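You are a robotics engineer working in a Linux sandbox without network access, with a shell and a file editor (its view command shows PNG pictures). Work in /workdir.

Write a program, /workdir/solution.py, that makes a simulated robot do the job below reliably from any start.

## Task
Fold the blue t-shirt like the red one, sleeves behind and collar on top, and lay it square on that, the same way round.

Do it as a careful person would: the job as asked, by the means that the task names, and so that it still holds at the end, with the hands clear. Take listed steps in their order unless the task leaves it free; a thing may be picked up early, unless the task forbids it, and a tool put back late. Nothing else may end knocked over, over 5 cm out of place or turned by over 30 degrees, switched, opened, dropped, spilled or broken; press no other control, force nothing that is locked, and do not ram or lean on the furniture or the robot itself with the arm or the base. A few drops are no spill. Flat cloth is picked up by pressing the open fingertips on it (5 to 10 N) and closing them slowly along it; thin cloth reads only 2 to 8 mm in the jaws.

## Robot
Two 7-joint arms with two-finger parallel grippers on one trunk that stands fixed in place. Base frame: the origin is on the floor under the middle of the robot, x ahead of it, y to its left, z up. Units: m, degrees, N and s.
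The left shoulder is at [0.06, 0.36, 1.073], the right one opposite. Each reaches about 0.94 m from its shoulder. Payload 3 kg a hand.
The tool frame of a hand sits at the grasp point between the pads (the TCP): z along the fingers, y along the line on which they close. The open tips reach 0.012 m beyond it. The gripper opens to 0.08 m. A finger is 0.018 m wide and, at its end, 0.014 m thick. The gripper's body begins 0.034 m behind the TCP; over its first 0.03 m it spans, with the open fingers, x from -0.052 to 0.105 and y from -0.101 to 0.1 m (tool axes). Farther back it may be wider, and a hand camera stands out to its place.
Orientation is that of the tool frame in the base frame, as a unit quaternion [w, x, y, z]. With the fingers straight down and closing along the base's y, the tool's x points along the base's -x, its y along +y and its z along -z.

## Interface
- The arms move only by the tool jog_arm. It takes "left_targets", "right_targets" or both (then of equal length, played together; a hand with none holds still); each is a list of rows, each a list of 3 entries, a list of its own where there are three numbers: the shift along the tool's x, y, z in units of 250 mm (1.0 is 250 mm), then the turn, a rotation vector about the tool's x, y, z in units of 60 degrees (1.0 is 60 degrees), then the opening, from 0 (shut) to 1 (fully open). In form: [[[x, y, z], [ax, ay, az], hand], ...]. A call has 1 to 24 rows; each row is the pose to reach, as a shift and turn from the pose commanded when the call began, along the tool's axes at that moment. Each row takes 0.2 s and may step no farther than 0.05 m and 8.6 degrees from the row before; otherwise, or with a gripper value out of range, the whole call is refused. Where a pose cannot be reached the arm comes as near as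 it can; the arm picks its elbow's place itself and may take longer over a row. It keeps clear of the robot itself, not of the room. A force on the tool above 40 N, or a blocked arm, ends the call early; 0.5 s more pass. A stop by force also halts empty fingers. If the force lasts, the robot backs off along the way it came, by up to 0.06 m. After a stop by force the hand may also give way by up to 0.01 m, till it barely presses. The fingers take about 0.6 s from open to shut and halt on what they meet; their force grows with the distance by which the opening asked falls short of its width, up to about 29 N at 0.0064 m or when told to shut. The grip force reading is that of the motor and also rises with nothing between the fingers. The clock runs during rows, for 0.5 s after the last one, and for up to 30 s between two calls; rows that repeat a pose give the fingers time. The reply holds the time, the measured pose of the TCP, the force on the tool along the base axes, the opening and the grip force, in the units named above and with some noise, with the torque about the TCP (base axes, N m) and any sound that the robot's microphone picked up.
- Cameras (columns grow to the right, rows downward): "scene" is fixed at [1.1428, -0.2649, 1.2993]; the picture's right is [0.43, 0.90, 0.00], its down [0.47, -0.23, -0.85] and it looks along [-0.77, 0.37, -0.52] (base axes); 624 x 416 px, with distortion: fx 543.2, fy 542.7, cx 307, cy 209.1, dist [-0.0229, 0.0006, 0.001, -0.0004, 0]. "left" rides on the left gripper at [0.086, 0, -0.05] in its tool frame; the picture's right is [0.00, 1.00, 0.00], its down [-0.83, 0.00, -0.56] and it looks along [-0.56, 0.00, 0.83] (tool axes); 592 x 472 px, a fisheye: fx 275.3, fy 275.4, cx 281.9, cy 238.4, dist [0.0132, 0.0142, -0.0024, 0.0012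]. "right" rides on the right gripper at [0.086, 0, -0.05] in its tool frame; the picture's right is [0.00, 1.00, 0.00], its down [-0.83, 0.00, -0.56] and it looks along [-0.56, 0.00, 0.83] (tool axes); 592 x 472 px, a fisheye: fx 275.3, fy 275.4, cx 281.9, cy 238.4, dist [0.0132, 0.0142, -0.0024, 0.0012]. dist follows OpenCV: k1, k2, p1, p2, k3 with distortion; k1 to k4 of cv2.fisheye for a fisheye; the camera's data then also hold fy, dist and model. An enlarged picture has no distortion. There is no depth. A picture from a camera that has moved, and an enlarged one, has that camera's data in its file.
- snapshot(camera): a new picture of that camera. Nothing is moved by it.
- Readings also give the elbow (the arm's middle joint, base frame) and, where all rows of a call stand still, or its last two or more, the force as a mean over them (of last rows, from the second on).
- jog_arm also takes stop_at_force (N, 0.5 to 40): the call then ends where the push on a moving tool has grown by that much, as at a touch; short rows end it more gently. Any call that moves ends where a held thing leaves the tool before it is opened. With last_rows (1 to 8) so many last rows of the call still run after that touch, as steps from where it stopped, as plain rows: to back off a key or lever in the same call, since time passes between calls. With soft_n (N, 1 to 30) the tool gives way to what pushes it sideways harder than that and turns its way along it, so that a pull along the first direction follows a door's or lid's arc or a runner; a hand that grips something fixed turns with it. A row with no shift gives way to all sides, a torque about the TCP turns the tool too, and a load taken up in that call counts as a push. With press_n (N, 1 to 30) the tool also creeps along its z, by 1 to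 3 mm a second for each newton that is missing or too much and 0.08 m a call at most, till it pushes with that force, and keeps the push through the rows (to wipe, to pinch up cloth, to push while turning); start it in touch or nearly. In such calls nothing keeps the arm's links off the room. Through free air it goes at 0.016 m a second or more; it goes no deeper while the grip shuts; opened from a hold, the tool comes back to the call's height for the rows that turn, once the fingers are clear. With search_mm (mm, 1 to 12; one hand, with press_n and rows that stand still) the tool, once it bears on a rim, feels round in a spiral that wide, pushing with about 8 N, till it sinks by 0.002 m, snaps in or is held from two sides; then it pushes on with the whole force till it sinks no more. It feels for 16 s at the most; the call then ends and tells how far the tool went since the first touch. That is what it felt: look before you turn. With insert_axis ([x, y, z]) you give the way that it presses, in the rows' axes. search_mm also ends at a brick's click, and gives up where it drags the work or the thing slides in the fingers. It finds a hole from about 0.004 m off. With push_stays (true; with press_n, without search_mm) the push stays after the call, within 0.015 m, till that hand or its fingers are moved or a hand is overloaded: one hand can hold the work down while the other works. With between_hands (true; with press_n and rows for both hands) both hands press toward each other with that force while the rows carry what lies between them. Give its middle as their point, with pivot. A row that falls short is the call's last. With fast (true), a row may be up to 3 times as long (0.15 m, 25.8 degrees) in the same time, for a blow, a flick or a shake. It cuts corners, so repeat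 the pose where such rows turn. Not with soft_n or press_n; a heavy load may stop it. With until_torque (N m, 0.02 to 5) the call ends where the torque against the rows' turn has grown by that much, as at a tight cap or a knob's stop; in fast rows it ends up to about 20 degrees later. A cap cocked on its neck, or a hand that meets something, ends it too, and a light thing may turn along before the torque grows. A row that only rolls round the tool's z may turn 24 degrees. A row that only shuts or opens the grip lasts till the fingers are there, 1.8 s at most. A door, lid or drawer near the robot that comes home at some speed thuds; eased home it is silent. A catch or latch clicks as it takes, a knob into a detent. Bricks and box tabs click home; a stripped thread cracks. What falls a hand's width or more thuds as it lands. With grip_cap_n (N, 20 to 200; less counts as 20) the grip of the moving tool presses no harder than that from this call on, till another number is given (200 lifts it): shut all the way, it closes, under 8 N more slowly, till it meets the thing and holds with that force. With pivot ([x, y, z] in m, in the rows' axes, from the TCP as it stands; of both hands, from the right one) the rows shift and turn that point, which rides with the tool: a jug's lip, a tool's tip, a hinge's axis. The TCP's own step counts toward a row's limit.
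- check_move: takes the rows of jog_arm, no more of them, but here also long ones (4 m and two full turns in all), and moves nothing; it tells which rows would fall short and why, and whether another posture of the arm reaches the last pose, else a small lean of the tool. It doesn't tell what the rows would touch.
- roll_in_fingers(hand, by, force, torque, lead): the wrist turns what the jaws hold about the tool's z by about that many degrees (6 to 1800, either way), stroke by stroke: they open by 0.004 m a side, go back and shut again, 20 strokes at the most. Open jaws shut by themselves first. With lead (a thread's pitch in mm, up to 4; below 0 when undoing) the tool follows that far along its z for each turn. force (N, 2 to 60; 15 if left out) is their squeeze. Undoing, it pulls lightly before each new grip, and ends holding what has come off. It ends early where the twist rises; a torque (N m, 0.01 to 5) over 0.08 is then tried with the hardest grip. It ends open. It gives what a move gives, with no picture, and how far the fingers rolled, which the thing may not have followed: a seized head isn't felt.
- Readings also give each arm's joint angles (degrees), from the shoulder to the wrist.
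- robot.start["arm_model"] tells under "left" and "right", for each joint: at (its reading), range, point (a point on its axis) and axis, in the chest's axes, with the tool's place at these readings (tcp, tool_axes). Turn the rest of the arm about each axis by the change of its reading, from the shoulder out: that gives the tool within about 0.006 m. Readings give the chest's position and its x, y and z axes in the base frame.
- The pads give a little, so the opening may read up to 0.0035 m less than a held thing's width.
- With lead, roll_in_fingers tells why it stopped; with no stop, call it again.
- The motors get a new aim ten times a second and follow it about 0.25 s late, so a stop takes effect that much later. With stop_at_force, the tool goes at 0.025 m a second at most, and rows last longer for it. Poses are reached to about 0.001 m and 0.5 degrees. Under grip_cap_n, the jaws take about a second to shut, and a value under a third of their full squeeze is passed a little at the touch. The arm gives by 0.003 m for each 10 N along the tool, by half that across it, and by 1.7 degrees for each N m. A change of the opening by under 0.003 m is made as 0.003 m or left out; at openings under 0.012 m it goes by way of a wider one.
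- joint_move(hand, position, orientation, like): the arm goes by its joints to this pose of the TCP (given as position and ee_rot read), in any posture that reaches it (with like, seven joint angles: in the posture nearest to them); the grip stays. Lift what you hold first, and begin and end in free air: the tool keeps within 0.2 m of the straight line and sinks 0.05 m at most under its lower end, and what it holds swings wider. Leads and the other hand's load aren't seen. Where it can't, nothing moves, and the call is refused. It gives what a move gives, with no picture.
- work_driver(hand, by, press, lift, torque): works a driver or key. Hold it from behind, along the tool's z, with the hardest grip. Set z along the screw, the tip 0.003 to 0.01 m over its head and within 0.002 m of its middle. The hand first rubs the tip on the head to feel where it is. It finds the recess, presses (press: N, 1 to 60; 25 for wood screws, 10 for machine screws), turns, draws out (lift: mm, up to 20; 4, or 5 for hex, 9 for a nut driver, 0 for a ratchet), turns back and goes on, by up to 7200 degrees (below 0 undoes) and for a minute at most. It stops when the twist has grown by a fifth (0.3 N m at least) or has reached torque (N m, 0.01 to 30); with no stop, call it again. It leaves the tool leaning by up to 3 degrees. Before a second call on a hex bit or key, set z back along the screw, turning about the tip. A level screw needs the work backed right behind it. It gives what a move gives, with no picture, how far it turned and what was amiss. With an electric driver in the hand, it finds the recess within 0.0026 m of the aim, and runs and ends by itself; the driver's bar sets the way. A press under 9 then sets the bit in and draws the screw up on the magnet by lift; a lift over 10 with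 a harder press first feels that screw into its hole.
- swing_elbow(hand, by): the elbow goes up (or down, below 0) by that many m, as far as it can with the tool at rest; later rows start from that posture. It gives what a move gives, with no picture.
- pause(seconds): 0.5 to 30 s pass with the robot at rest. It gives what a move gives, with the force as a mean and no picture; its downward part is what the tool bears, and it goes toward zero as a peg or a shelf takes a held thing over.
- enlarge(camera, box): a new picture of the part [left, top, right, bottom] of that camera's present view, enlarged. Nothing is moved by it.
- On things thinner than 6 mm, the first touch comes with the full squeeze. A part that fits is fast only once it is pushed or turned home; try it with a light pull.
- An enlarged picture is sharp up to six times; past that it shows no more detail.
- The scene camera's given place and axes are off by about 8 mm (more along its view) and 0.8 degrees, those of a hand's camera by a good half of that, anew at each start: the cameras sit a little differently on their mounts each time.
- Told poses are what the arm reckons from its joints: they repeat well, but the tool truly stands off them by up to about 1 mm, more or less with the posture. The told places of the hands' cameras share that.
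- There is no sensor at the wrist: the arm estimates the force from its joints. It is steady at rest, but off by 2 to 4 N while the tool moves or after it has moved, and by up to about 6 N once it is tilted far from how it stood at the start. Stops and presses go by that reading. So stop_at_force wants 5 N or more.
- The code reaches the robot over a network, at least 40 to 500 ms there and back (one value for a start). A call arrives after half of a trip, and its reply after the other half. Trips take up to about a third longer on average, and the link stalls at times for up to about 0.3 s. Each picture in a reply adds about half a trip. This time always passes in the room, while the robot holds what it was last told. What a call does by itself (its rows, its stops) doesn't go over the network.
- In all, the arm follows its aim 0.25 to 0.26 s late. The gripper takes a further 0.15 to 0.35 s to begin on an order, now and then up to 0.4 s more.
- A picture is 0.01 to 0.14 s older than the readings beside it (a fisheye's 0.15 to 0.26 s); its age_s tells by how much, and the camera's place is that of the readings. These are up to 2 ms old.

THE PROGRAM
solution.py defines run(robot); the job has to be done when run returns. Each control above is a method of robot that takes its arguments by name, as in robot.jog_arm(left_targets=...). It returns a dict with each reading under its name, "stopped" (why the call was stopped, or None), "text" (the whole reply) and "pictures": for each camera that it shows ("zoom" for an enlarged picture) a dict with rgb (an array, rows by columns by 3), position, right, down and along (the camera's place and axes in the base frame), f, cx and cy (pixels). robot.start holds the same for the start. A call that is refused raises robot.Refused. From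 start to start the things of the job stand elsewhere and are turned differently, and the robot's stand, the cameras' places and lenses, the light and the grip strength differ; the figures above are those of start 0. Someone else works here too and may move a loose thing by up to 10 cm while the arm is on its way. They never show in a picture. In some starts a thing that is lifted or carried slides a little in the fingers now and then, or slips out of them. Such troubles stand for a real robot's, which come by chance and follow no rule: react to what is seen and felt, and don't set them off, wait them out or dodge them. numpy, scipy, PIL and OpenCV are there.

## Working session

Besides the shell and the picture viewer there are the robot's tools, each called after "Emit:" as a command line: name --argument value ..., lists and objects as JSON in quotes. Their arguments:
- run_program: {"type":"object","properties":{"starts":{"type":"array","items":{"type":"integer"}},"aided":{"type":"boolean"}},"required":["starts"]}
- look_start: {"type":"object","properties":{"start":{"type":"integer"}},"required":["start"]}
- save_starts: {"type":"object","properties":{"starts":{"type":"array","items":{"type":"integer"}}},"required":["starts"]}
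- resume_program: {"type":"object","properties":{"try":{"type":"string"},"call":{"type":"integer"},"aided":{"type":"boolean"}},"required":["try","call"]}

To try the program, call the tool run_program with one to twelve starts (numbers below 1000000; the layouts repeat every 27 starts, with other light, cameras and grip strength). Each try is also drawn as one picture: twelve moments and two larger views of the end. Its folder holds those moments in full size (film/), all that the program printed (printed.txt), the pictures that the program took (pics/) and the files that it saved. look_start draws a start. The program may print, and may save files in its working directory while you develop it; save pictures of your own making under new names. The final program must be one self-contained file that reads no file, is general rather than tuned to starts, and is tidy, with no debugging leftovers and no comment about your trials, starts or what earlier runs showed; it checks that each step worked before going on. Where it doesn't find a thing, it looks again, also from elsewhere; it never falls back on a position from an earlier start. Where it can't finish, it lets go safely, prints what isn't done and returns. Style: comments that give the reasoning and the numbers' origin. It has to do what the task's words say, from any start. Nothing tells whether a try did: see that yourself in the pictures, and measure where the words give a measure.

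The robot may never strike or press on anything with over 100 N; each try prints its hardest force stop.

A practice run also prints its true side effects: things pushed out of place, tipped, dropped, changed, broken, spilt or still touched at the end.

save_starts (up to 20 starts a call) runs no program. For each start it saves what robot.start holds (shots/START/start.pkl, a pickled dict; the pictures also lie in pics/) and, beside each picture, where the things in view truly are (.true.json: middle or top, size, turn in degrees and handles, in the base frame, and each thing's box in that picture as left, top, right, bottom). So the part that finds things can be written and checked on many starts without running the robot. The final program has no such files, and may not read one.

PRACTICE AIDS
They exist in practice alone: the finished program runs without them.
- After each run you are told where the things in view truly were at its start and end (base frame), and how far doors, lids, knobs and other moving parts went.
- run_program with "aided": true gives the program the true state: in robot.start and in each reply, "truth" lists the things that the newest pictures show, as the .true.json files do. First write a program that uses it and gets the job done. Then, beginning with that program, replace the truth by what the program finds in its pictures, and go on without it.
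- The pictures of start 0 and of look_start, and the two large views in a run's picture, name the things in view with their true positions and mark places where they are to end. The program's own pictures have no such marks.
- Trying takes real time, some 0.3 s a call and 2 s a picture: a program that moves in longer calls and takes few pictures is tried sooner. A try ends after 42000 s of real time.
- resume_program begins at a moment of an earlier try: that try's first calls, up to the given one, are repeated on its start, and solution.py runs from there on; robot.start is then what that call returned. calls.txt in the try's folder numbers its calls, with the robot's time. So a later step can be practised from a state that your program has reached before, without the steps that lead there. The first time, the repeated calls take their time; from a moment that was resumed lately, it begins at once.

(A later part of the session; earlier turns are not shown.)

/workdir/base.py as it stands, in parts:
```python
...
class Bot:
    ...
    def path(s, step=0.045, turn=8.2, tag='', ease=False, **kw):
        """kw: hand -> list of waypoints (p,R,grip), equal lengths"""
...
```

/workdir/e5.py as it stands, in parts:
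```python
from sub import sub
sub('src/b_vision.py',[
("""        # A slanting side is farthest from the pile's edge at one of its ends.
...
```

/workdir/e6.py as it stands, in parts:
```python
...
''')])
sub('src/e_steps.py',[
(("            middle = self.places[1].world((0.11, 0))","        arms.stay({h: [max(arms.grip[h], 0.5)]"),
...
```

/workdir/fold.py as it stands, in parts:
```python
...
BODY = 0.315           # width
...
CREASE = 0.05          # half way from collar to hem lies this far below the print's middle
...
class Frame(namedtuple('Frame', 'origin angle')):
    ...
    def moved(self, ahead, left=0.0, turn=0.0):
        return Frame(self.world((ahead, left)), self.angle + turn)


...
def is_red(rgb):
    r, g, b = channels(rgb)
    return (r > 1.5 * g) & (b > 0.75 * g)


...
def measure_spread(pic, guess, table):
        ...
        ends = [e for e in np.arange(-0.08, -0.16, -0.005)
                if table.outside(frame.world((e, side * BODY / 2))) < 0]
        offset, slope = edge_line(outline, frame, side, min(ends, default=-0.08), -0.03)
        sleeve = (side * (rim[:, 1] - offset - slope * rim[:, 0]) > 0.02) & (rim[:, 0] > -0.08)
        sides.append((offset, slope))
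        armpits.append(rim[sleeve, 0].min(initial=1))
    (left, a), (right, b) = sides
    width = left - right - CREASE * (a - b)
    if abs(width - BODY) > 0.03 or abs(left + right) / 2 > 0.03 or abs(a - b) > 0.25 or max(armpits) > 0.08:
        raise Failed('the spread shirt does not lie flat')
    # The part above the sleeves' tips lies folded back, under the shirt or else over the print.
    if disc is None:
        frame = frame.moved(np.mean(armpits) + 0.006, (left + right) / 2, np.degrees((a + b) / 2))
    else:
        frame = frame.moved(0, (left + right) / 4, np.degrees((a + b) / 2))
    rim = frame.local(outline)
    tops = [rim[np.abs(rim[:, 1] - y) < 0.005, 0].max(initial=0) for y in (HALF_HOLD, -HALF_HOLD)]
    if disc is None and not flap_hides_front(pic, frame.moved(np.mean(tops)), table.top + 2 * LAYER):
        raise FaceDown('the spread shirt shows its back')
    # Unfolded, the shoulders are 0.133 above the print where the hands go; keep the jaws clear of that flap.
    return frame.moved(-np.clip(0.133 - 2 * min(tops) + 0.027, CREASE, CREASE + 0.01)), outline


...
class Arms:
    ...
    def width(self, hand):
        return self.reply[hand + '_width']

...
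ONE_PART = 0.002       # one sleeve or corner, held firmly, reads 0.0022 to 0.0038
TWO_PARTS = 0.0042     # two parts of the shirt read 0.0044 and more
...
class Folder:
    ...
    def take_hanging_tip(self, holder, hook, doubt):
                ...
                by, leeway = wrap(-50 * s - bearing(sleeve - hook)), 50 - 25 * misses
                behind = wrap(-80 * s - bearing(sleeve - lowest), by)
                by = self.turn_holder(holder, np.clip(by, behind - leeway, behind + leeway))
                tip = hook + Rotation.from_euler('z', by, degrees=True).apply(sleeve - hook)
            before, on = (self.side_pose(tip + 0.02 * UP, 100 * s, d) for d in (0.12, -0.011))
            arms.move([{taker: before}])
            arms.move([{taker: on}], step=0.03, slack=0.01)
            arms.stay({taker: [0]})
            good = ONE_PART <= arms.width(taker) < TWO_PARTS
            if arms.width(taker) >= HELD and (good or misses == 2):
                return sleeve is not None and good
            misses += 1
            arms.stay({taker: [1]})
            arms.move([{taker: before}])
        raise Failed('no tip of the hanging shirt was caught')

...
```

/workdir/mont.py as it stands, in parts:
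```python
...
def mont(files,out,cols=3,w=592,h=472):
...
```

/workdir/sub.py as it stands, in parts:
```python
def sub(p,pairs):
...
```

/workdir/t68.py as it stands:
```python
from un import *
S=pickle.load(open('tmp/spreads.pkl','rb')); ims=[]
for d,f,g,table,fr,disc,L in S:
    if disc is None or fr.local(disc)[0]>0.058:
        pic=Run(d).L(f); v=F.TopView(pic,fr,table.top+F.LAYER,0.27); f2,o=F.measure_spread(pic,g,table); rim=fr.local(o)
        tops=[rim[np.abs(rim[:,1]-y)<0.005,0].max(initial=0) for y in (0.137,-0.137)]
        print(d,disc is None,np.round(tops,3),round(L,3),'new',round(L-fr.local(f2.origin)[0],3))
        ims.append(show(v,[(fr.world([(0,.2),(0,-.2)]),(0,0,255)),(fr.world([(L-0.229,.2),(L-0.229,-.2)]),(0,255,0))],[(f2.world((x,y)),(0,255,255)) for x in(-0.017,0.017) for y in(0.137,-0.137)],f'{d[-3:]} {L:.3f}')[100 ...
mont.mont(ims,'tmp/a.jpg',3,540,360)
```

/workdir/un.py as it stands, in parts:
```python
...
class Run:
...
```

```bash
cd /workdir && for d in 042_start820 044_start861 043_start843 044_start840; do echo == $d; cat runs/$d/printed.txt; done; for d in 038_start695 041_start817 039_start759; do grep "parcel is" runs/$d/log.txt; done; cat t55.py; python3 t55.py 046
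```

```text
== 042_start820
The parcel is off by 0.017 at its edges, 0.026 in size and 0.008 at the collar; it sticks out by 0.006 and fills 88% of its rectangle.
Mishap in the step "check": the parcel is not neat.
Mishap in the step "halve": the spread shirt does not lie flat.
Mishap in the step "halve": the spread shirt shows its back.
The parcel is off by 0.018 at its edges, 0.032 in size and 0.009 at the collar; it sticks out by 0.007 and fills 89% of its rectangle.
Mishap in the step "check": the parcel is not neat.
Mishap in the step "stack": the front of the doubled shirt does not show.
Mishap in the step "stack": the doubled shirt is askew (0.248 long, collar 0.001 off its middle).
The parcel is off by 0.013 at its edges, 0.014 in size and 0.003 at the collar; it sticks out by 0.006 and fills 89% of its rectangle.
The blue shirt lies folded on the red one.
== 044_start861
The parcel is off by 0.012 at its edges, 0.021 in size and 0.002 at the collar; it sticks out by 0.008 and fills 90% of its rectangle.
The blue shirt lies folded on the red one.
== 043_start843
The parcel is off by 0.018 at its edges, 0.021 in size and 0.006 at the collar; it sticks out by 0.004 and fills 90% of its rectangle.
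The blue shirt lies folded on the red one.
== 044_start840
The parcel is off by 0.007 at its edges, 0.013 in size and 0.004 at the collar; it sticks out by 0.005 and fills 92% of its rectangle.
The blue shirt lies folded on the red one.
"""rectified check pictures of an unaided run, with slopes"""
from dev import *
import sys,io,contextlib
ims=[]
for d in sorted(glob.glob(f'runs/{sys.argv[1]}_*')):
    k=int(d.split('start')[1]); C=[l.split() for l in open(d+'/calls.txt')]
    pics=sorted(glob.glob(d+'/pics/*.png'),key=lambda f:(int(os.path.basename(f).split('_')[0]),f)); snaps=[i for i,c in enumerate(C) if c[3]=='snapshot']; off=len(pics)-len(snaps)
    cal=[pics[n+off+j] for n,i in enumerate(snaps) if C[i-1][3]=='pause' and i+1<len(C) and C[i+1][3]=='snapshot' for j in(0,1)][:10]
    looks=[pics[n+off] for n,i in enumerate(snaps) if C[i-1][3]=='pause' and (i+1>=len(C) or C[i+1][3]!='snapshot')]
    M={h:F.mount_error([load(f) for f in cal if h in os.path.basename(f)]) for h in F.HANDS}
    L=lambda f:F.remounted(load(f),M['left' if 'left' in os.path.basename(f) else 'right'])
    red=truth(k)[1]; c=np.array(red['centre'][:2]); ang=red['yaw']+90
    for a in sys.argv[2:]:
        v=[float(x) for x in a.split(',')]
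        if int(v[0])==k: c=np.array(v[1:3]); ang=v[3]+90
    pile=F.Slab(F.Frame(c,ang),np.array([0.229,0.189])/2,0.7665)
    view=F.TopView(L(looks[-1]),pile.frame,pile.top+0.02,0.2); blob,o,disc=F.shirt_shape(view); r=pile.frame.local(o)
    try:
        neck=F.collar_on_top(view,blob,pile.frame,pile.half[0]-0.07); disc=pile.frame.local(disc); fs=F.edge_line(o,pile.frame.moved(0,0,90),1,-0.06,0.06)[1]
        mr=cv2.minAreaRect(r.astype('f4'))[1]
        print(k,k%27,'edges',(1e3*np.r_[r.min(0)+pile.half,r.max(0)-pile.half]).round(),'size',(1e3*(np.ptp(r,axis=0)-2*pile.half)).round(),'neck',round(1e3*neck[1]),'axis',round(np.degrees((neck[1]-disc[1])/0.104),1),'fold',round(np.degrees(fs),1),'fill',round(view.area(blob)/mr[0]/mr[1],2))
    except Exception as e: print(k,e)
    ims.append(show(view,[(rect(pile),(0,255,255))],text=str(k)))
mont.mont(ims,'tmp/a.jpg',4,400,400)
957 the collar does not show
958 13 edges [-11.  -1.  -1.  -5.] size [10. -4.] neck -7 axis -0.4 fold -2.4 fill 0.91
959 14 edges [-11.   3.  -1.  -2.] size [10. -5.] neck -3 axis 1.5 fold -1.4 fill 0.94
960 15 edges [ 1.  6.  5. -2.] size [ 4. -8.] neck -2 axis 0.3 fold -3.2 fill 0.91
961 16 edges [-2. -5.  6. -3.] size [8. 2.] neck 4 axis 4.6 fold -1.2 fill 0.88
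962 17 edges [-4. -6.  2. -2.] size [6. 4.] neck 3 axis 2.0 fold 1.4 fill 0.94
964 the collar does not show
965 20 edges [-10.   1.  -0.   8.] size [10.  7.] neck 5 axis 3.1 fold 2.9 fill 0.92
968 the collar does not show
969 the collar does not show
971 the collar does not show
991 19 edges [-7.  4. -2. -4.] size [ 5. -8.] neck -6 axis -0.8 fold -4.8 fill 0.91
```

View /workdir/tmp/a.jpg

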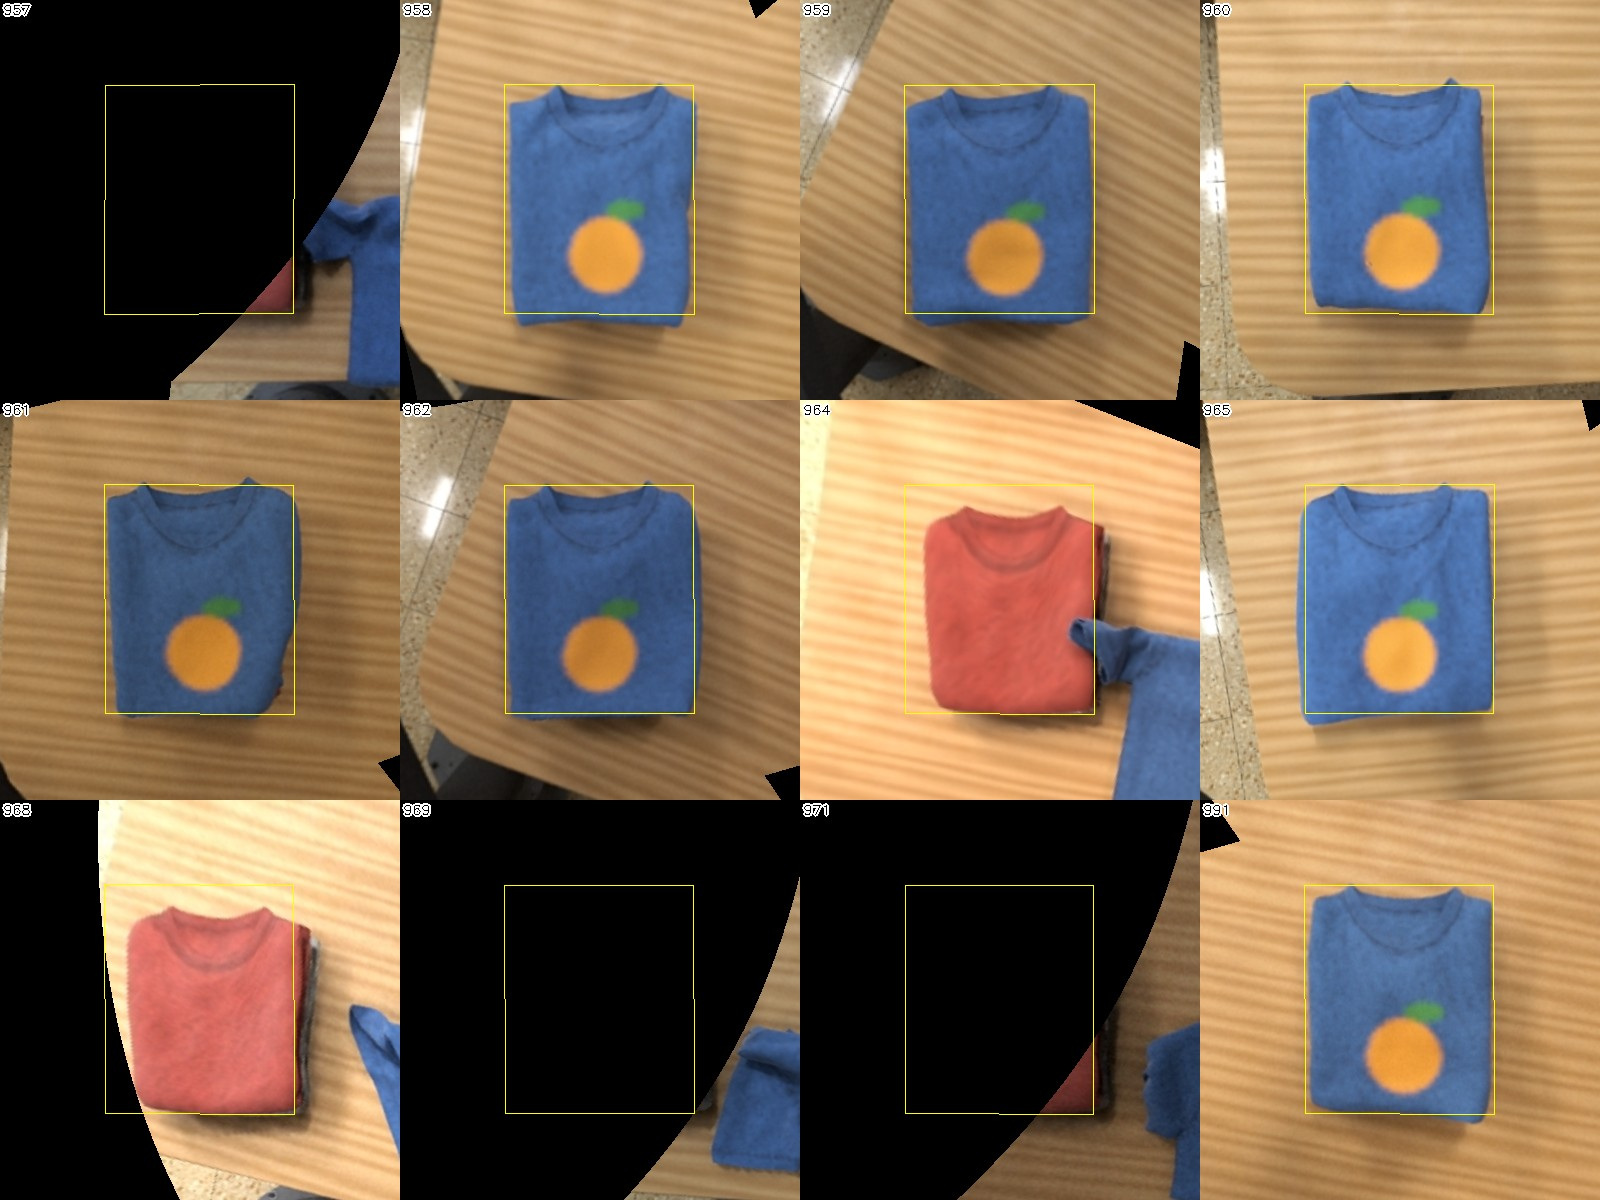

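```bash
cd /workdir && cat > e7.py <<'E'
from sub import sub
sub('src/b_vision.py',[
("""    if abs(width - BODY) > 0.03 or abs(left + right) / 2 > 0.03 or abs(a - b) > 0.25 or max(armpits) > 0.08:
""","""    lopsided = disc is not None and abs(left + right) / 2 > 0.03
    if abs(width - BODY) > 0.03 or lopsided or abs(a - b) > 0.25 or max(armpits) > 0.08:
"""),
("""keep the jaws clear of that flap.
    return frame.moved(-np.clip(0.133 - 2 * min(tops) + 0.027, CREASE, CREASE + 0.01)), outline""",
"""keep the jaws (0.017 either way)
    # clear of that flap, as far as the parcel's length allows.
    return frame.moved(-np.clip(0.133 - 2 * min(tops) + 0.017, CREASE, CREASE + 0.008)), outline""")])
sub('src/e_steps.py',[
("""            good = ONE_PART <= arms.width(taker) < TWO_PARTS
""","""            # The widest readings for a sleeve may as well be its edge with the hem's: try once for a better hold.
            good = ONE_PART <= arms.width(taker) < TWO_PARTS - 0.00055 * (sleeve is not None and misses == 0)
""")])
E
python3 e7.py; python3 -c "import dev"; awk 'length>120' fold.py; python3 t68.py; python3 -m pyflakes fold.py 2>&1 | head; cp -r src src_047; cp fold.py solution.py; python3 -c "print([(k,k%27) for k in (1000,1004,1006,1010,1011,1013,1014,1016,1018,1020,1022,1025)])"; ls runs | grep -c "start10[0-9][0-9]"
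```

```text
runs/038_start695 False [0.127 0.099] 0.24 new 0.238
runs/038_start717 False [0.124 0.105] 0.233 new 0.231
runs/039_start759 False [0.129 0.105] 0.236 new 0.234
runs/039_start772 True [0.107 0.105] 0.235 new 0.233
runs/042_start820 False [0.132 0.109] 0.242 new 0.234
runs/042_start820 True [0.107 0.122] 0.243 new 0.238
runs/042_start820 True [0.108 0.111] 0.248 new 0.248
runs/043_start843 True [0.137 0.124] 0.239 new 0.239
runs/044_start861 False [0.13  0.108] 0.24 new 0.234
runs/045_start944 True [0.14  0.126] 0.252 new 0.252
runs/045_start944 True [0.109 0.122] 0.252 new 0.244
python3.13: No module named pyflakes
[(1000, 1), (1004, 5), (1006, 7), (1010, 11), (1011, 12), (1013, 14), (1014, 15), (1016, 17), (1018, 19), (1020, 21), (1022, 23), (1025, 26)]
0
```

Emit:
run_program --starts '[1000,1004,1006,1010,1011,1013,1014,1016,1018,1020,1022,1025]'

```text
start 1000: the program ran to its end; ended at 276 s after 156 calls; force stops 0; side effects: none; picture: runs/047_start1000/film.png
truly, at the start (base frame, m): blue t-shirt middle [0.62, -0.026, 0.752], its own corners (two of the hem, then the upper outer ends) [[0.602, -0.079, 0.733], [0.619, -0.019, 0.732], [0.687, -0.046, 0.731], [0.507, 0.022, 0.732]], the middle of its top edge [0.627, 0.031, 0.732], 22% lying open; folded red t-shirt middle [0.416, 0.213, 0.761], turned -52.0 degrees; folded white t-shirt middle [0.425, 0.214, 0.74], turned -53.0 degrees
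truly, at the end (base frame, m): blue t-shirt middle [0.41, 0.204, 0.785], its own corners (two of the hem, then the upper outer ends) [[0.47, 0.279, 0.773], [0.481, 0.253, 0.773], [0.424, 0.22, 0.773], [0.461, 0.195, 0.785]], the middle of its top edge [0.498, 0.272, 0.773], 27% lying open; folded red t-shirt middle [0.416, 0.214, 0.761], turned -52.0 degrees; folded white t-shirt middle [0.425, 0.214, 0.74], turned -53.0 degrees
The parcel is off by 0.006 at its edges, 0.007 in size and 0.005 at the collar; it sticks out by 0.003 and fills 91% of its rectangle.
The blue shirt lies folded on the red one.

start 1004: the program ran to its end; ended at 608 s after 371 calls; force stops 2, the hardest at 40 N; side effects: none; picture: runs/047_start1004/film.png
truly, at the start (base frame, m): blue t-shirt middle [0.446, -0.419, 0.752], its own corners (two of the hem, then the upper outer ends) [[0.39, -0.421, 0.733], [0.452, -0.415, 0.732], [0.452, -0.489, 0.731], [0.45, -0.296, 0.732]], the middle of its top edge [0.502, -0.404, 0.732], 22% lying open; folded red t-shirt middle [0.445, -0.12, 0.761], turned -99.0 degrees; folded white t-shirt middle [0.451, -0.127, 0.74], turned -100.0 degrees
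truly, at the end (base frame, m): blue t-shirt middle [0.431, -0.122, 0.784], its own corners (two of the hem, then the upper outer ends) [[0.532, -0.115, 0.773], [0.498, -0.146, 0.774], [0.45, -0.103, 0.772], [0.463, -0.166, 0.785]], the middle of its top edge [0.546, -0.145, 0.773], 29% lying open; folded red t-shirt middle [0.444, -0.12, 0.761], turned -99.0 degrees; folded white t-shirt middle [0.451, -0.127, 0.74], turned -100.0 degrees
Mishap in the step "halve": the spread shirt does not lie flat.
Mishap in the step "halve": the spread shirt does not lie flat.
Mishap in the step "halve": the spread shirt does not lie flat.
The parcel is off by 0.009 at its edges, 0.007 in size and 0.003 at the collar; it sticks out by 0.002 and fills 91% of its rectangle.
The blue shirt lies folded on the red one.

start 1006: the program ran to its end; ended at 322 s after 159 calls; force stops 0; side effects: none; picture: runs/047_start1006/film.png
truly, at the start (base frame, m): blue t-shirt middle [0.717, 0.09, 0.752], its own corners (two of the hem, then the upper outer ends) [[0.67, 0.06, 0.733], [0.72, 0.096, 0.732], [0.758, 0.033, 0.731], [0.658, 0.198, 0.732]], the middle of its top edge [0.758, 0.131, 0.732], 22% lying open; folded red t-shirt middle [0.781, 0.405, 0.761], turned -97.0 degrees; folded white t-shirt middle [0.787, 0.399, 0.74], turned -98.0 degrees
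truly, at the end (base frame, m): blue t-shirt middle [0.778, 0.4, 0.784], its own corners (two of the hem, then the upper outer ends) [[0.877, 0.401, 0.773], [0.86, 0.356, 0.773], [0.809, 0.412, 0.773], [0.785, 0.366, 0.794]], the middle of its top edge [0.886, 0.374, 0.773], 28% lying open; folded red t-shirt middle [0.782, 0.402, 0.761], turned -106.0 degrees; folded white t-shirt middle [0.789, 0.399, 0.74], turned -106.0 degrees
The parcel is off by 0.008 at its edges, 0.007 in size and 0.004 at the collar; it sticks out by 0.004 and fills 92% of its rectangle.
The blue shirt lies folded on the red one.

start 1010: the program ran to its end; ended at 244 s after 136 calls; force stops 0; side effects: none; picture: runs/047_start1010/film.png
truly, at the start (base frame, m): blue t-shirt middle [0.683, -0.051, 0.752], its own corners (two of the hem, then the upper outer ends) [[0.67, -0.105, 0.733], [0.681, -0.044, 0.732], [0.752, -0.064, 0.731], [0.565, -0.014, 0.732]], the middle of its top edge [0.684, 0.007, 0.732], 22% lying open; folded red t-shirt middle [0.485, 0.229, 0.761], turned -26.0 degrees; folded white t-shirt middle [0.487, 0.237, 0.74], turned -27.0 degrees
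truly, at the end (base frame, m): blue t-shirt middle [0.48, 0.219, 0.787], its own corners (two of the hem, then the upper outer ends) [[0.498, 0.297, 0.773], [0.522, 0.3, 0.773], [0.474, 0.251, 0.773], [0.532, 0.222, 0.787]], the middle of its top edge [0.529, 0.323, 0.773], 27% lying open; folded red t-shirt middle [0.485, 0.229, 0.761], turned -26.0 degrees; folded white t-shirt middle [0.486, 0.237, 0.74], turned -27.0 degrees
The parcel is off by 0.007 at its edges, 0.009 in size and 0.003 at the collar; it sticks out by 0.005 and fills 93% of its rectangle.
The blue shirt lies folded on the red one.

start 1011: the program ran to its end; ended at 241 s after 131 calls; force stops 0; side effects: none; picture: runs/047_start1011/film.png
truly, at the start (base frame, m): blue t-shirt middle [0.719, -0.076, 0.752], its own corners (two of the hem, then the upper outer ends) [[0.683, -0.119, 0.733], [0.72, -0.069, 0.732], [0.774, -0.119, 0.731], [0.63, 0.009, 0.732]], the middle of its top edge [0.745, -0.025, 0.732], 22% lying open; folded red t-shirt middle [0.563, 0.093, 0.761], turned -46.0 degrees; folded white t-shirt middle [0.568, 0.097, 0.74], turned -47.0 degrees
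truly, at the end (base frame, m): blue t-shirt middle [0.554, 0.084, 0.786], its own corners (two of the hem, then the upper outer ends) [[0.599, 0.158, 0.773], [0.617, 0.125, 0.777], [0.565, 0.112, 0.772], [0.607, 0.083, 0.79]], the middle of its top edge [0.638, 0.169, 0.773], 29% lying open; folded red t-shirt middle [0.562, 0.091, 0.761], turned -46.0 degrees; folded white t-shirt middle [0.568, 0.097, 0.74], turned -47.0 degrees
The parcel is off by 0.005 at its edges, 0.006 in size and 0.000 at the collar; it sticks out by 0.002 and fills 93% of its rectangle.
The blue shirt lies folded on the red one.

start 1013: the program ran to its end; ended at 719 s after 406 calls; force stops 0; side effects: none; picture: runs/047_start1013/film.png
truly, at the start (base frame, m): blue t-shirt middle [0.673, -0.081, 0.752], its own corners (two of the hem, then the upper outer ends) [[0.66, -0.135, 0.733], [0.67, -0.074, 0.732], [0.742, -0.093, 0.731], [0.554, -0.047, 0.732]], the middle of its top edge [0.672, -0.023, 0.732], 22% lying open; folded red t-shirt middle [0.442, 0.159, 0.761], turned -20.0 degrees; folded white t-shirt middle [0.446, 0.163, 0.74], turned -22.0 degrees
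truly, at the end (base frame, m): blue t-shirt middle [0.44, 0.146, 0.784], its own corners (two of the hem, then the upper outer ends) [[0.445, 0.256, 0.774], [0.468, 0.211, 0.78], [0.44, 0.172, 0.772], [0.486, 0.163, 0.785]], the middle of its top edge [0.482, 0.253, 0.773], 28% lying open; folded red t-shirt middle [0.442, 0.159, 0.761], turned -20.0 degrees; folded white t-shirt middle [0.446, 0.163, 0.74], turned -21.0 degrees
truly, parts that move: lotto drum crank turns from 0 (shut) to 360 (open) degrees: -0 at the start, -0 to -0 on the way, -0 at the end
Mishap in the step "stack": the doubled shirt is askew (0.255 long, collar 0.001 off its middle).
Mishap in the step "halve": the spread shirt does not lie flat.
The parcel is off by 0.012 at its edges, 0.010 in size and 0.004 at the collar; it sticks out by 0.002 and fills 90% of its rectangle.
The blue shirt lies folded on the red one.

start 1014: the program ran to its end; ended at 296 s after 158 calls; force stops 0; side effects: none; picture: runs/047_start1014/film.png
truly, at the start (base frame, m): blue t-shirt middle [0.479, -0.429, 0.752], its own corners (two of the hem, then the upper outer ends) [[0.428, -0.45, 0.733], [0.484, -0.423, 0.732], [0.51, -0.492, 0.731], [0.44, -0.312, 0.732]], the middle of its top edge [0.527, -0.396, 0.732], 22% lying open; folded red t-shirt middle [0.494, -0.092, 0.761], turned -93.0 degrees; folded white t-shirt middle [0.501, -0.094, 0.74], turned -94.0 degrees
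truly, at the end (base frame, m): blue t-shirt middle [0.487, -0.096, 0.784], its own corners (two of the hem, then the upper outer ends) [[0.589, -0.065, 0.773], [0.577, -0.109, 0.773], [0.513, -0.082, 0.772], [0.512, -0.14, 0.781]], the middle of its top edge [0.6, -0.093, 0.775], 28% lying open; folded red t-shirt middle [0.494, -0.092, 0.761], turned -93.0 degrees; folded white t-shirt middle [0.501, -0.094, 0.74], turned -94.0 degrees
The parcel is off by 0.010 at its edges, 0.006 in size and 0.004 at the collar; it sticks out by 0.003 and fills 92% of its rectangle.
The blue shirt lies folded on the red one.

start 1016: the program ran to its end; ended at 281 s after 149 calls; force stops 0; side effects: none; picture: runs/047_start1016/film.png
truly, at the start (base frame, m): blue t-shirt middle [0.629, 0.071, 0.752], its own corners (two of the hem, then the upper outer ends) [[0.602, 0.023, 0.733], [0.629, 0.078, 0.732], [0.692, 0.041, 0.731], [0.525, 0.137, 0.732]], the middle of its top edge [0.645, 0.127, 0.732], 22% lying open; folded red t-shirt middle [0.461, 0.3, 0.761], turned -25.0 degrees; folded white t-shirt middle [0.463, 0.307, 0.74], turned -26.0 degrees
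truly, at the end (base frame, m): blue t-shirt middle [0.459, 0.29, 0.785], its own corners (two of the hem, then the upper outer ends) [[0.474, 0.395, 0.773], [0.509, 0.361, 0.773], [0.449, 0.314, 0.775], [0.51, 0.299, 0.781]], the middle of its top edge [0.506, 0.391, 0.774], 28% lying open; folded red t-shirt middle [0.461, 0.3, 0.761], turned -25.0 degrees; folded white t-shirt middle [0.463, 0.307, 0.74], turned -26.0 degrees
The parcel is off by 0.006 at its edges, 0.002 in size and 0.004 at the collar; it sticks out by 0.002 and fills 90% of its rectangle.
The blue shirt lies folded on the red one.

start 1018: the program ran to its end; ended at 264 s after 142 calls; force stops 0; side effects: none; picture: runs/047_start1018/film.png
truly, at the start (base frame, m): blue t-shirt middle [0.421, -0.431, 0.752], its own corners (two of the hem, then the upper outer ends) [[0.367, -0.444, 0.733], [0.426, -0.426, 0.732], [0.44, -0.499, 0.731], [0.401, -0.31, 0.732]], the middle of its top edge [0.473, -0.406, 0.732], 22% lying open; folded red t-shirt middle [0.542, -0.147, 0.761], turned -82.0 degrees; folded white t-shirt middle [0.55, -0.139, 0.74], turned -83.0 degrees
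truly, at the end (base frame, m): blue t-shirt middle [0.536, -0.151, 0.788], its own corners (two of the hem, then the upper outer ends) [[0.637, -0.099, 0.773], [0.602, -0.128, 0.773], [0.55, -0.131, 0.773], [0.573, -0.174, 0.788]], the middle of its top edge [0.648, -0.138, 0.773], 26% lying open; folded red t-shirt middle [0.541, -0.147, 0.761], turned -82.0 degrees; folded white t-shirt middle [0.55, -0.14, 0.74], turned -83.0 degrees
The parcel is off by 0.008 at its edges, 0.005 in size and 0.009 at the collar; it sticks out by 0.005 and fills 90% of its rectangle.
The blue shirt lies folded on the red one.

start 1020: the program ran to its end; ended at 625 s after 376 calls; force stops 0; side effects: none; picture: runs/047_start1020/film.png
truly, at the start (base frame, m): blue t-shirt middle [0.623, -0.1, 0.752], its own corners (two of the hem, then the upper outer ends) [[0.602, -0.151, 0.733], [0.622, -0.093, 0.732], [0.689, -0.123, 0.731], [0.513, -0.044, 0.732]], the middle of its top edge [0.634, -0.043, 0.732], 22% lying open; folded red t-shirt middle [0.488, 0.189, 0.761], turned -38.0 degrees; folded white t-shirt middle [0.49, 0.2, 0.74], turned -39.0 degrees
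truly, at the end (base frame, m): blue t-shirt middle [0.49, 0.183, 0.785], its own corners (two of the hem, then the upper outer ends) [[0.522, 0.277, 0.773], [0.568, 0.233, 0.773], [0.509, 0.225, 0.772], [0.533, 0.174, 0.791]], the middle of its top edge [0.554, 0.278, 0.773], 29% lying open; folded red t-shirt middle [0.488, 0.189, 0.761], turned -38.0 degrees; folded white t-shirt middle [0.49, 0.199, 0.74], turned -39.0 degrees
truly, parts that move: lotto drum crank turns from 0 (shut) to 360 (open) degrees: -0 at the start, -0 to -0 on the way, -0 at the end
Mishap in the step "stack": the doubled shirt is askew (0.250 long, collar 0.002 off its middle).
Mishap in the step "halve": the spread shirt does not lie flat.
Mishap in the step "halve": the spread shirt does not lie flat.
The parcel is off by 0.017 at its edges, 0.015 in size and 0.012 at the collar; it sticks out by 0.005 and fills 89% of its rectangle.
The blue shirt lies folded on the red one.

start 1022: the program ran to its end; ended at 309 s after 142 calls; force stops 0; side effects: none; picture: runs/047_start1022/film.png
truly, at the start (base frame, m): blue t-shirt middle [0.623, -0.079, 0.752], its own corners (two of the hem, then the upper outer ends) [[0.605, -0.131, 0.733], [0.622, -0.072, 0.732], [0.691, -0.097, 0.731], [0.509, -0.032, 0.732]], the middle of its top edge [0.629, -0.021, 0.732], 22% lying open; folded red t-shirt middle [0.443, 0.183, 0.761], turned -31.0 degrees; folded white t-shirt middle [0.443, 0.194, 0.74], turned -32.0 degrees
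truly, at the end (base frame, m): blue t-shirt middle [0.442, 0.176, 0.785], its own corners (two of the hem, then the upper outer ends) [[0.467, 0.269, 0.773], [0.493, 0.24, 0.773], [0.439, 0.206, 0.772], [0.494, 0.177, 0.79]], the middle of its top edge [0.5, 0.274, 0.773], 28% lying open; folded red t-shirt middle [0.443, 0.183, 0.761], turned -31.0 degrees; folded white t-shirt middle [0.443, 0.194, 0.74], turned -32.0 degrees
The parcel is off by 0.003 at its edges, 0.004 in size and 0.004 at the collar; it sticks out by 0.001 and fills 94% of its rectangle.
The blue shirt lies folded on the red one.

start 1025: the program ran to its end; ended at 296 s after 151 calls; force stops 0; side effects: none; picture: runs/047_start1025/film.png
truly, at the start (base frame, m): blue t-shirt middle [0.649, -0.069, 0.752], its own corners (two of the hem, then the upper outer ends) [[0.64, -0.123, 0.733], [0.647, -0.062, 0.732], [0.719, -0.076, 0.731], [0.53, -0.041, 0.732]], the middle of its top edge [0.646, -0.011, 0.732], 22% lying open; folded red t-shirt middle [0.491, 0.155, 0.761], turned -41.0 degrees; folded white t-shirt middle [0.495, 0.164, 0.74], turned -42.0 degrees
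truly, at the end (base frame, m): blue t-shirt middle [0.487, 0.148, 0.785], its own corners (two of the hem, then the upper outer ends) [[0.523, 0.211, 0.778], [0.558, 0.205, 0.773], [0.486, 0.178, 0.773], [0.538, 0.143, 0.786]], the middle of its top edge [0.559, 0.237, 0.774], 28% lying open; folded red t-shirt middle [0.491, 0.155, 0.761], turned -41.0 degrees; folded white t-shirt middle [0.495, 0.164, 0.74], turned -42.0 degrees
truly, parts that move: lotto drum crank turns from 0 (shut) to 360 (open) degrees: -0 at the start, -0 to -0 on the way, -0 at the end
The parcel is off by 0.005 at its edges, 0.003 in size and 0.003 at the collar; it sticks out by 0.004 and fills 93% of its rectangle.
The blue shirt lies folded on the red one.
```

```bash
cd /workdir; for d in runs/047_*; do echo == $d; cat $d/printed.txt; done
```

```text
== runs/047_start1000
The parcel is off by 0.006 at its edges, 0.007 in size and 0.005 at the collar; it sticks out by 0.003 and fills 91% of its rectangle.
The blue shirt lies folded on the red one.
== runs/047_start1004
Mishap in the step "halve": the spread shirt does not lie flat.
Mishap in the step "halve": the spread shirt does not lie flat.
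Mishap in the step "halve": the spread shirt does not lie flat.
The parcel is off by 0.009 at its edges, 0.007 in size and 0.003 at the collar; it sticks out by 0.002 and fills 91% of its rectangle.
The blue shirt lies folded on the red one.
== runs/047_start1006
The parcel is off by 0.008 at its edges, 0.007 in size and 0.004 at the collar; it sticks out by 0.004 and fills 92% of its rectangle.
The blue shirt lies folded on the red one.
== runs/047_start1010
The parcel is off by 0.007 at its edges, 0.009 in size and 0.003 at the collar; it sticks out by 0.005 and fills 93% of its rectangle.
The blue shirt lies folded on the red one.
== runs/047_start1011
The parcel is off by 0.005 at its edges, 0.006 in size and 0.000 at the collar; it sticks out by 0.002 and fills 93% of its rectangle.
The blue shirt lies folded on the red one.
== runs/047_start1013
Mishap in the step "stack": the doubled shirt is askew (0.255 long, collar 0.001 off its middle).
Mishap in the step "halve": the spread shirt does not lie flat.
The parcel is off by 0.012 at its edges, 0.010 in size and 0.004 at the collar; it sticks out by 0.002 and fills 90% of its rectangle.
The blue shirt lies folded on the red one.
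== runs/047_start1014
The parcel is off by 0.010 at its edges, 0.006 in size and 0.004 at the collar; it sticks out by 0.003 and fills 92% of its rectangle.
The blue shirt lies folded on the red one.
== runs/047_start1016
The parcel is off by 0.006 at its edges, 0.002 in size and 0.004 at the collar; it sticks out by 0.002 and fills 90% of its rectangle.
The blue shirt lies folded on the red one.
== runs/047_start1018
The parcel is off by 0.008 at its edges, 0.005 in size and 0.009 at the collar; it sticks out by 0.005 and fills 90% of its rectangle.
The blue shirt lies folded on the red one.
== runs/047_start1020
Mishap in the step "stack": the doubled shirt is askew (0.250 long, collar 0.002 off its middle).
Mishap in the step "halve": the spread shirt does not lie flat.
Mishap in the step "halve": the spread shirt does not lie flat.
The parcel is off by 0.017 at its edges, 0.015 in size and 0.012 at the collar; it sticks out by 0.005 and fills 89% of its rectangle.
The blue shirt lies folded on the red one.
== runs/047_start1022
The parcel is off by 0.003 at its edges, 0.004 in size and 0.004 at the collar; it sticks out by 0.001 and fills 94% of its rectangle.
The blue shirt lies folded on the red one.
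== runs/047_start1025
The parcel is off by 0.005 at its edges, 0.003 in size and 0.003 at the collar; it sticks out by 0.004 and fills 93% of its rectangle.
The blue shirt lies folded on the red one.
```

```bash
cd /workdir && cp solution.py good_047.py; cmp fold.py solution.py; python3 t55.py 047 1006,0.782,0.402,-106; cp tmp/a.jpg tmp/b.jpg; cat > t72.py <<'E'
from un import *
ims=[]
for k in (1004,1013,1020):
    R=Run(f'runs/047_start{k}'); n=0
    for f in R.looks[2:]:
        a=cv2.imread(f)[0:400,70:500].copy()
        if F.is_red(a[100:250,150:290,::-1]).mean()>0.5: continue
        cv2.putText(a,f'{k} '+os.path.basename(f),(3,390),0,0.7,(0,255,255),2); ims.append(a); n+=1
        if n==4: break
mont.mont(ims,'tmp/a.jpg',4,430,400)
E
python3 t72.py
```

```text
1000 1 edges [-6.  6. -4. -1.] size [ 2. -7.] neck -2 axis 1.8 fold -2.9 fill 0.91
1004 5 edges [-7. -3. -0. -3.] size [7. 0.] neck -6 axis -1.7 fold -2.0 fill 0.92
1006 7 edges [ 6. -6.  3. -3.] size [-3.  3.] neck -1 axis 3.1 fold -1.6 fill 0.92
1010 11 edges [-10.  10.  -4.   1.] size [ 6. -9.] neck 3 axis 3.2 fold -0.3 fill 0.93
1011 12 edges [-7. -0. -2.  2.] size [5. 2.] neck 3 axis 3.9 fold 0.3 fill 0.93
1013 14 edges [-12.   3.  -2.  -3.] size [10. -6.] neck -4 axis -0.5 fold -6.3 fill 0.92
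1014 15 edges [ 4. -6.  1. -2.] size [-3.  4.] neck 0 axis 1.4 fold -0.0 fill 0.92
1016 17 edges [-4. -1. -3. -3.] size [ 1. -2.] neck -5 axis -0.4 fold -3.6 fill 0.92
1018 19 edges [-3. -2. -1. -8.] size [ 2. -6.] neck -11 axis -1.3 fold -7.2 fill 0.89
1020 21 edges [  5. -14.   4.  -1.] size [-1. 13.] neck 5 axis 4.6 fold -1.8 fill 0.89
1022 23 edges [ 2.  4.  2. -2.] size [ 0. -6.] neck -3 axis 0.4 fold -0.6 fill 0.94
1025 26 edges [-4.  3. -1. -1.] size [ 3. -4.] neck -3 axis 0.4 fold -0.7 fill 0.93
```

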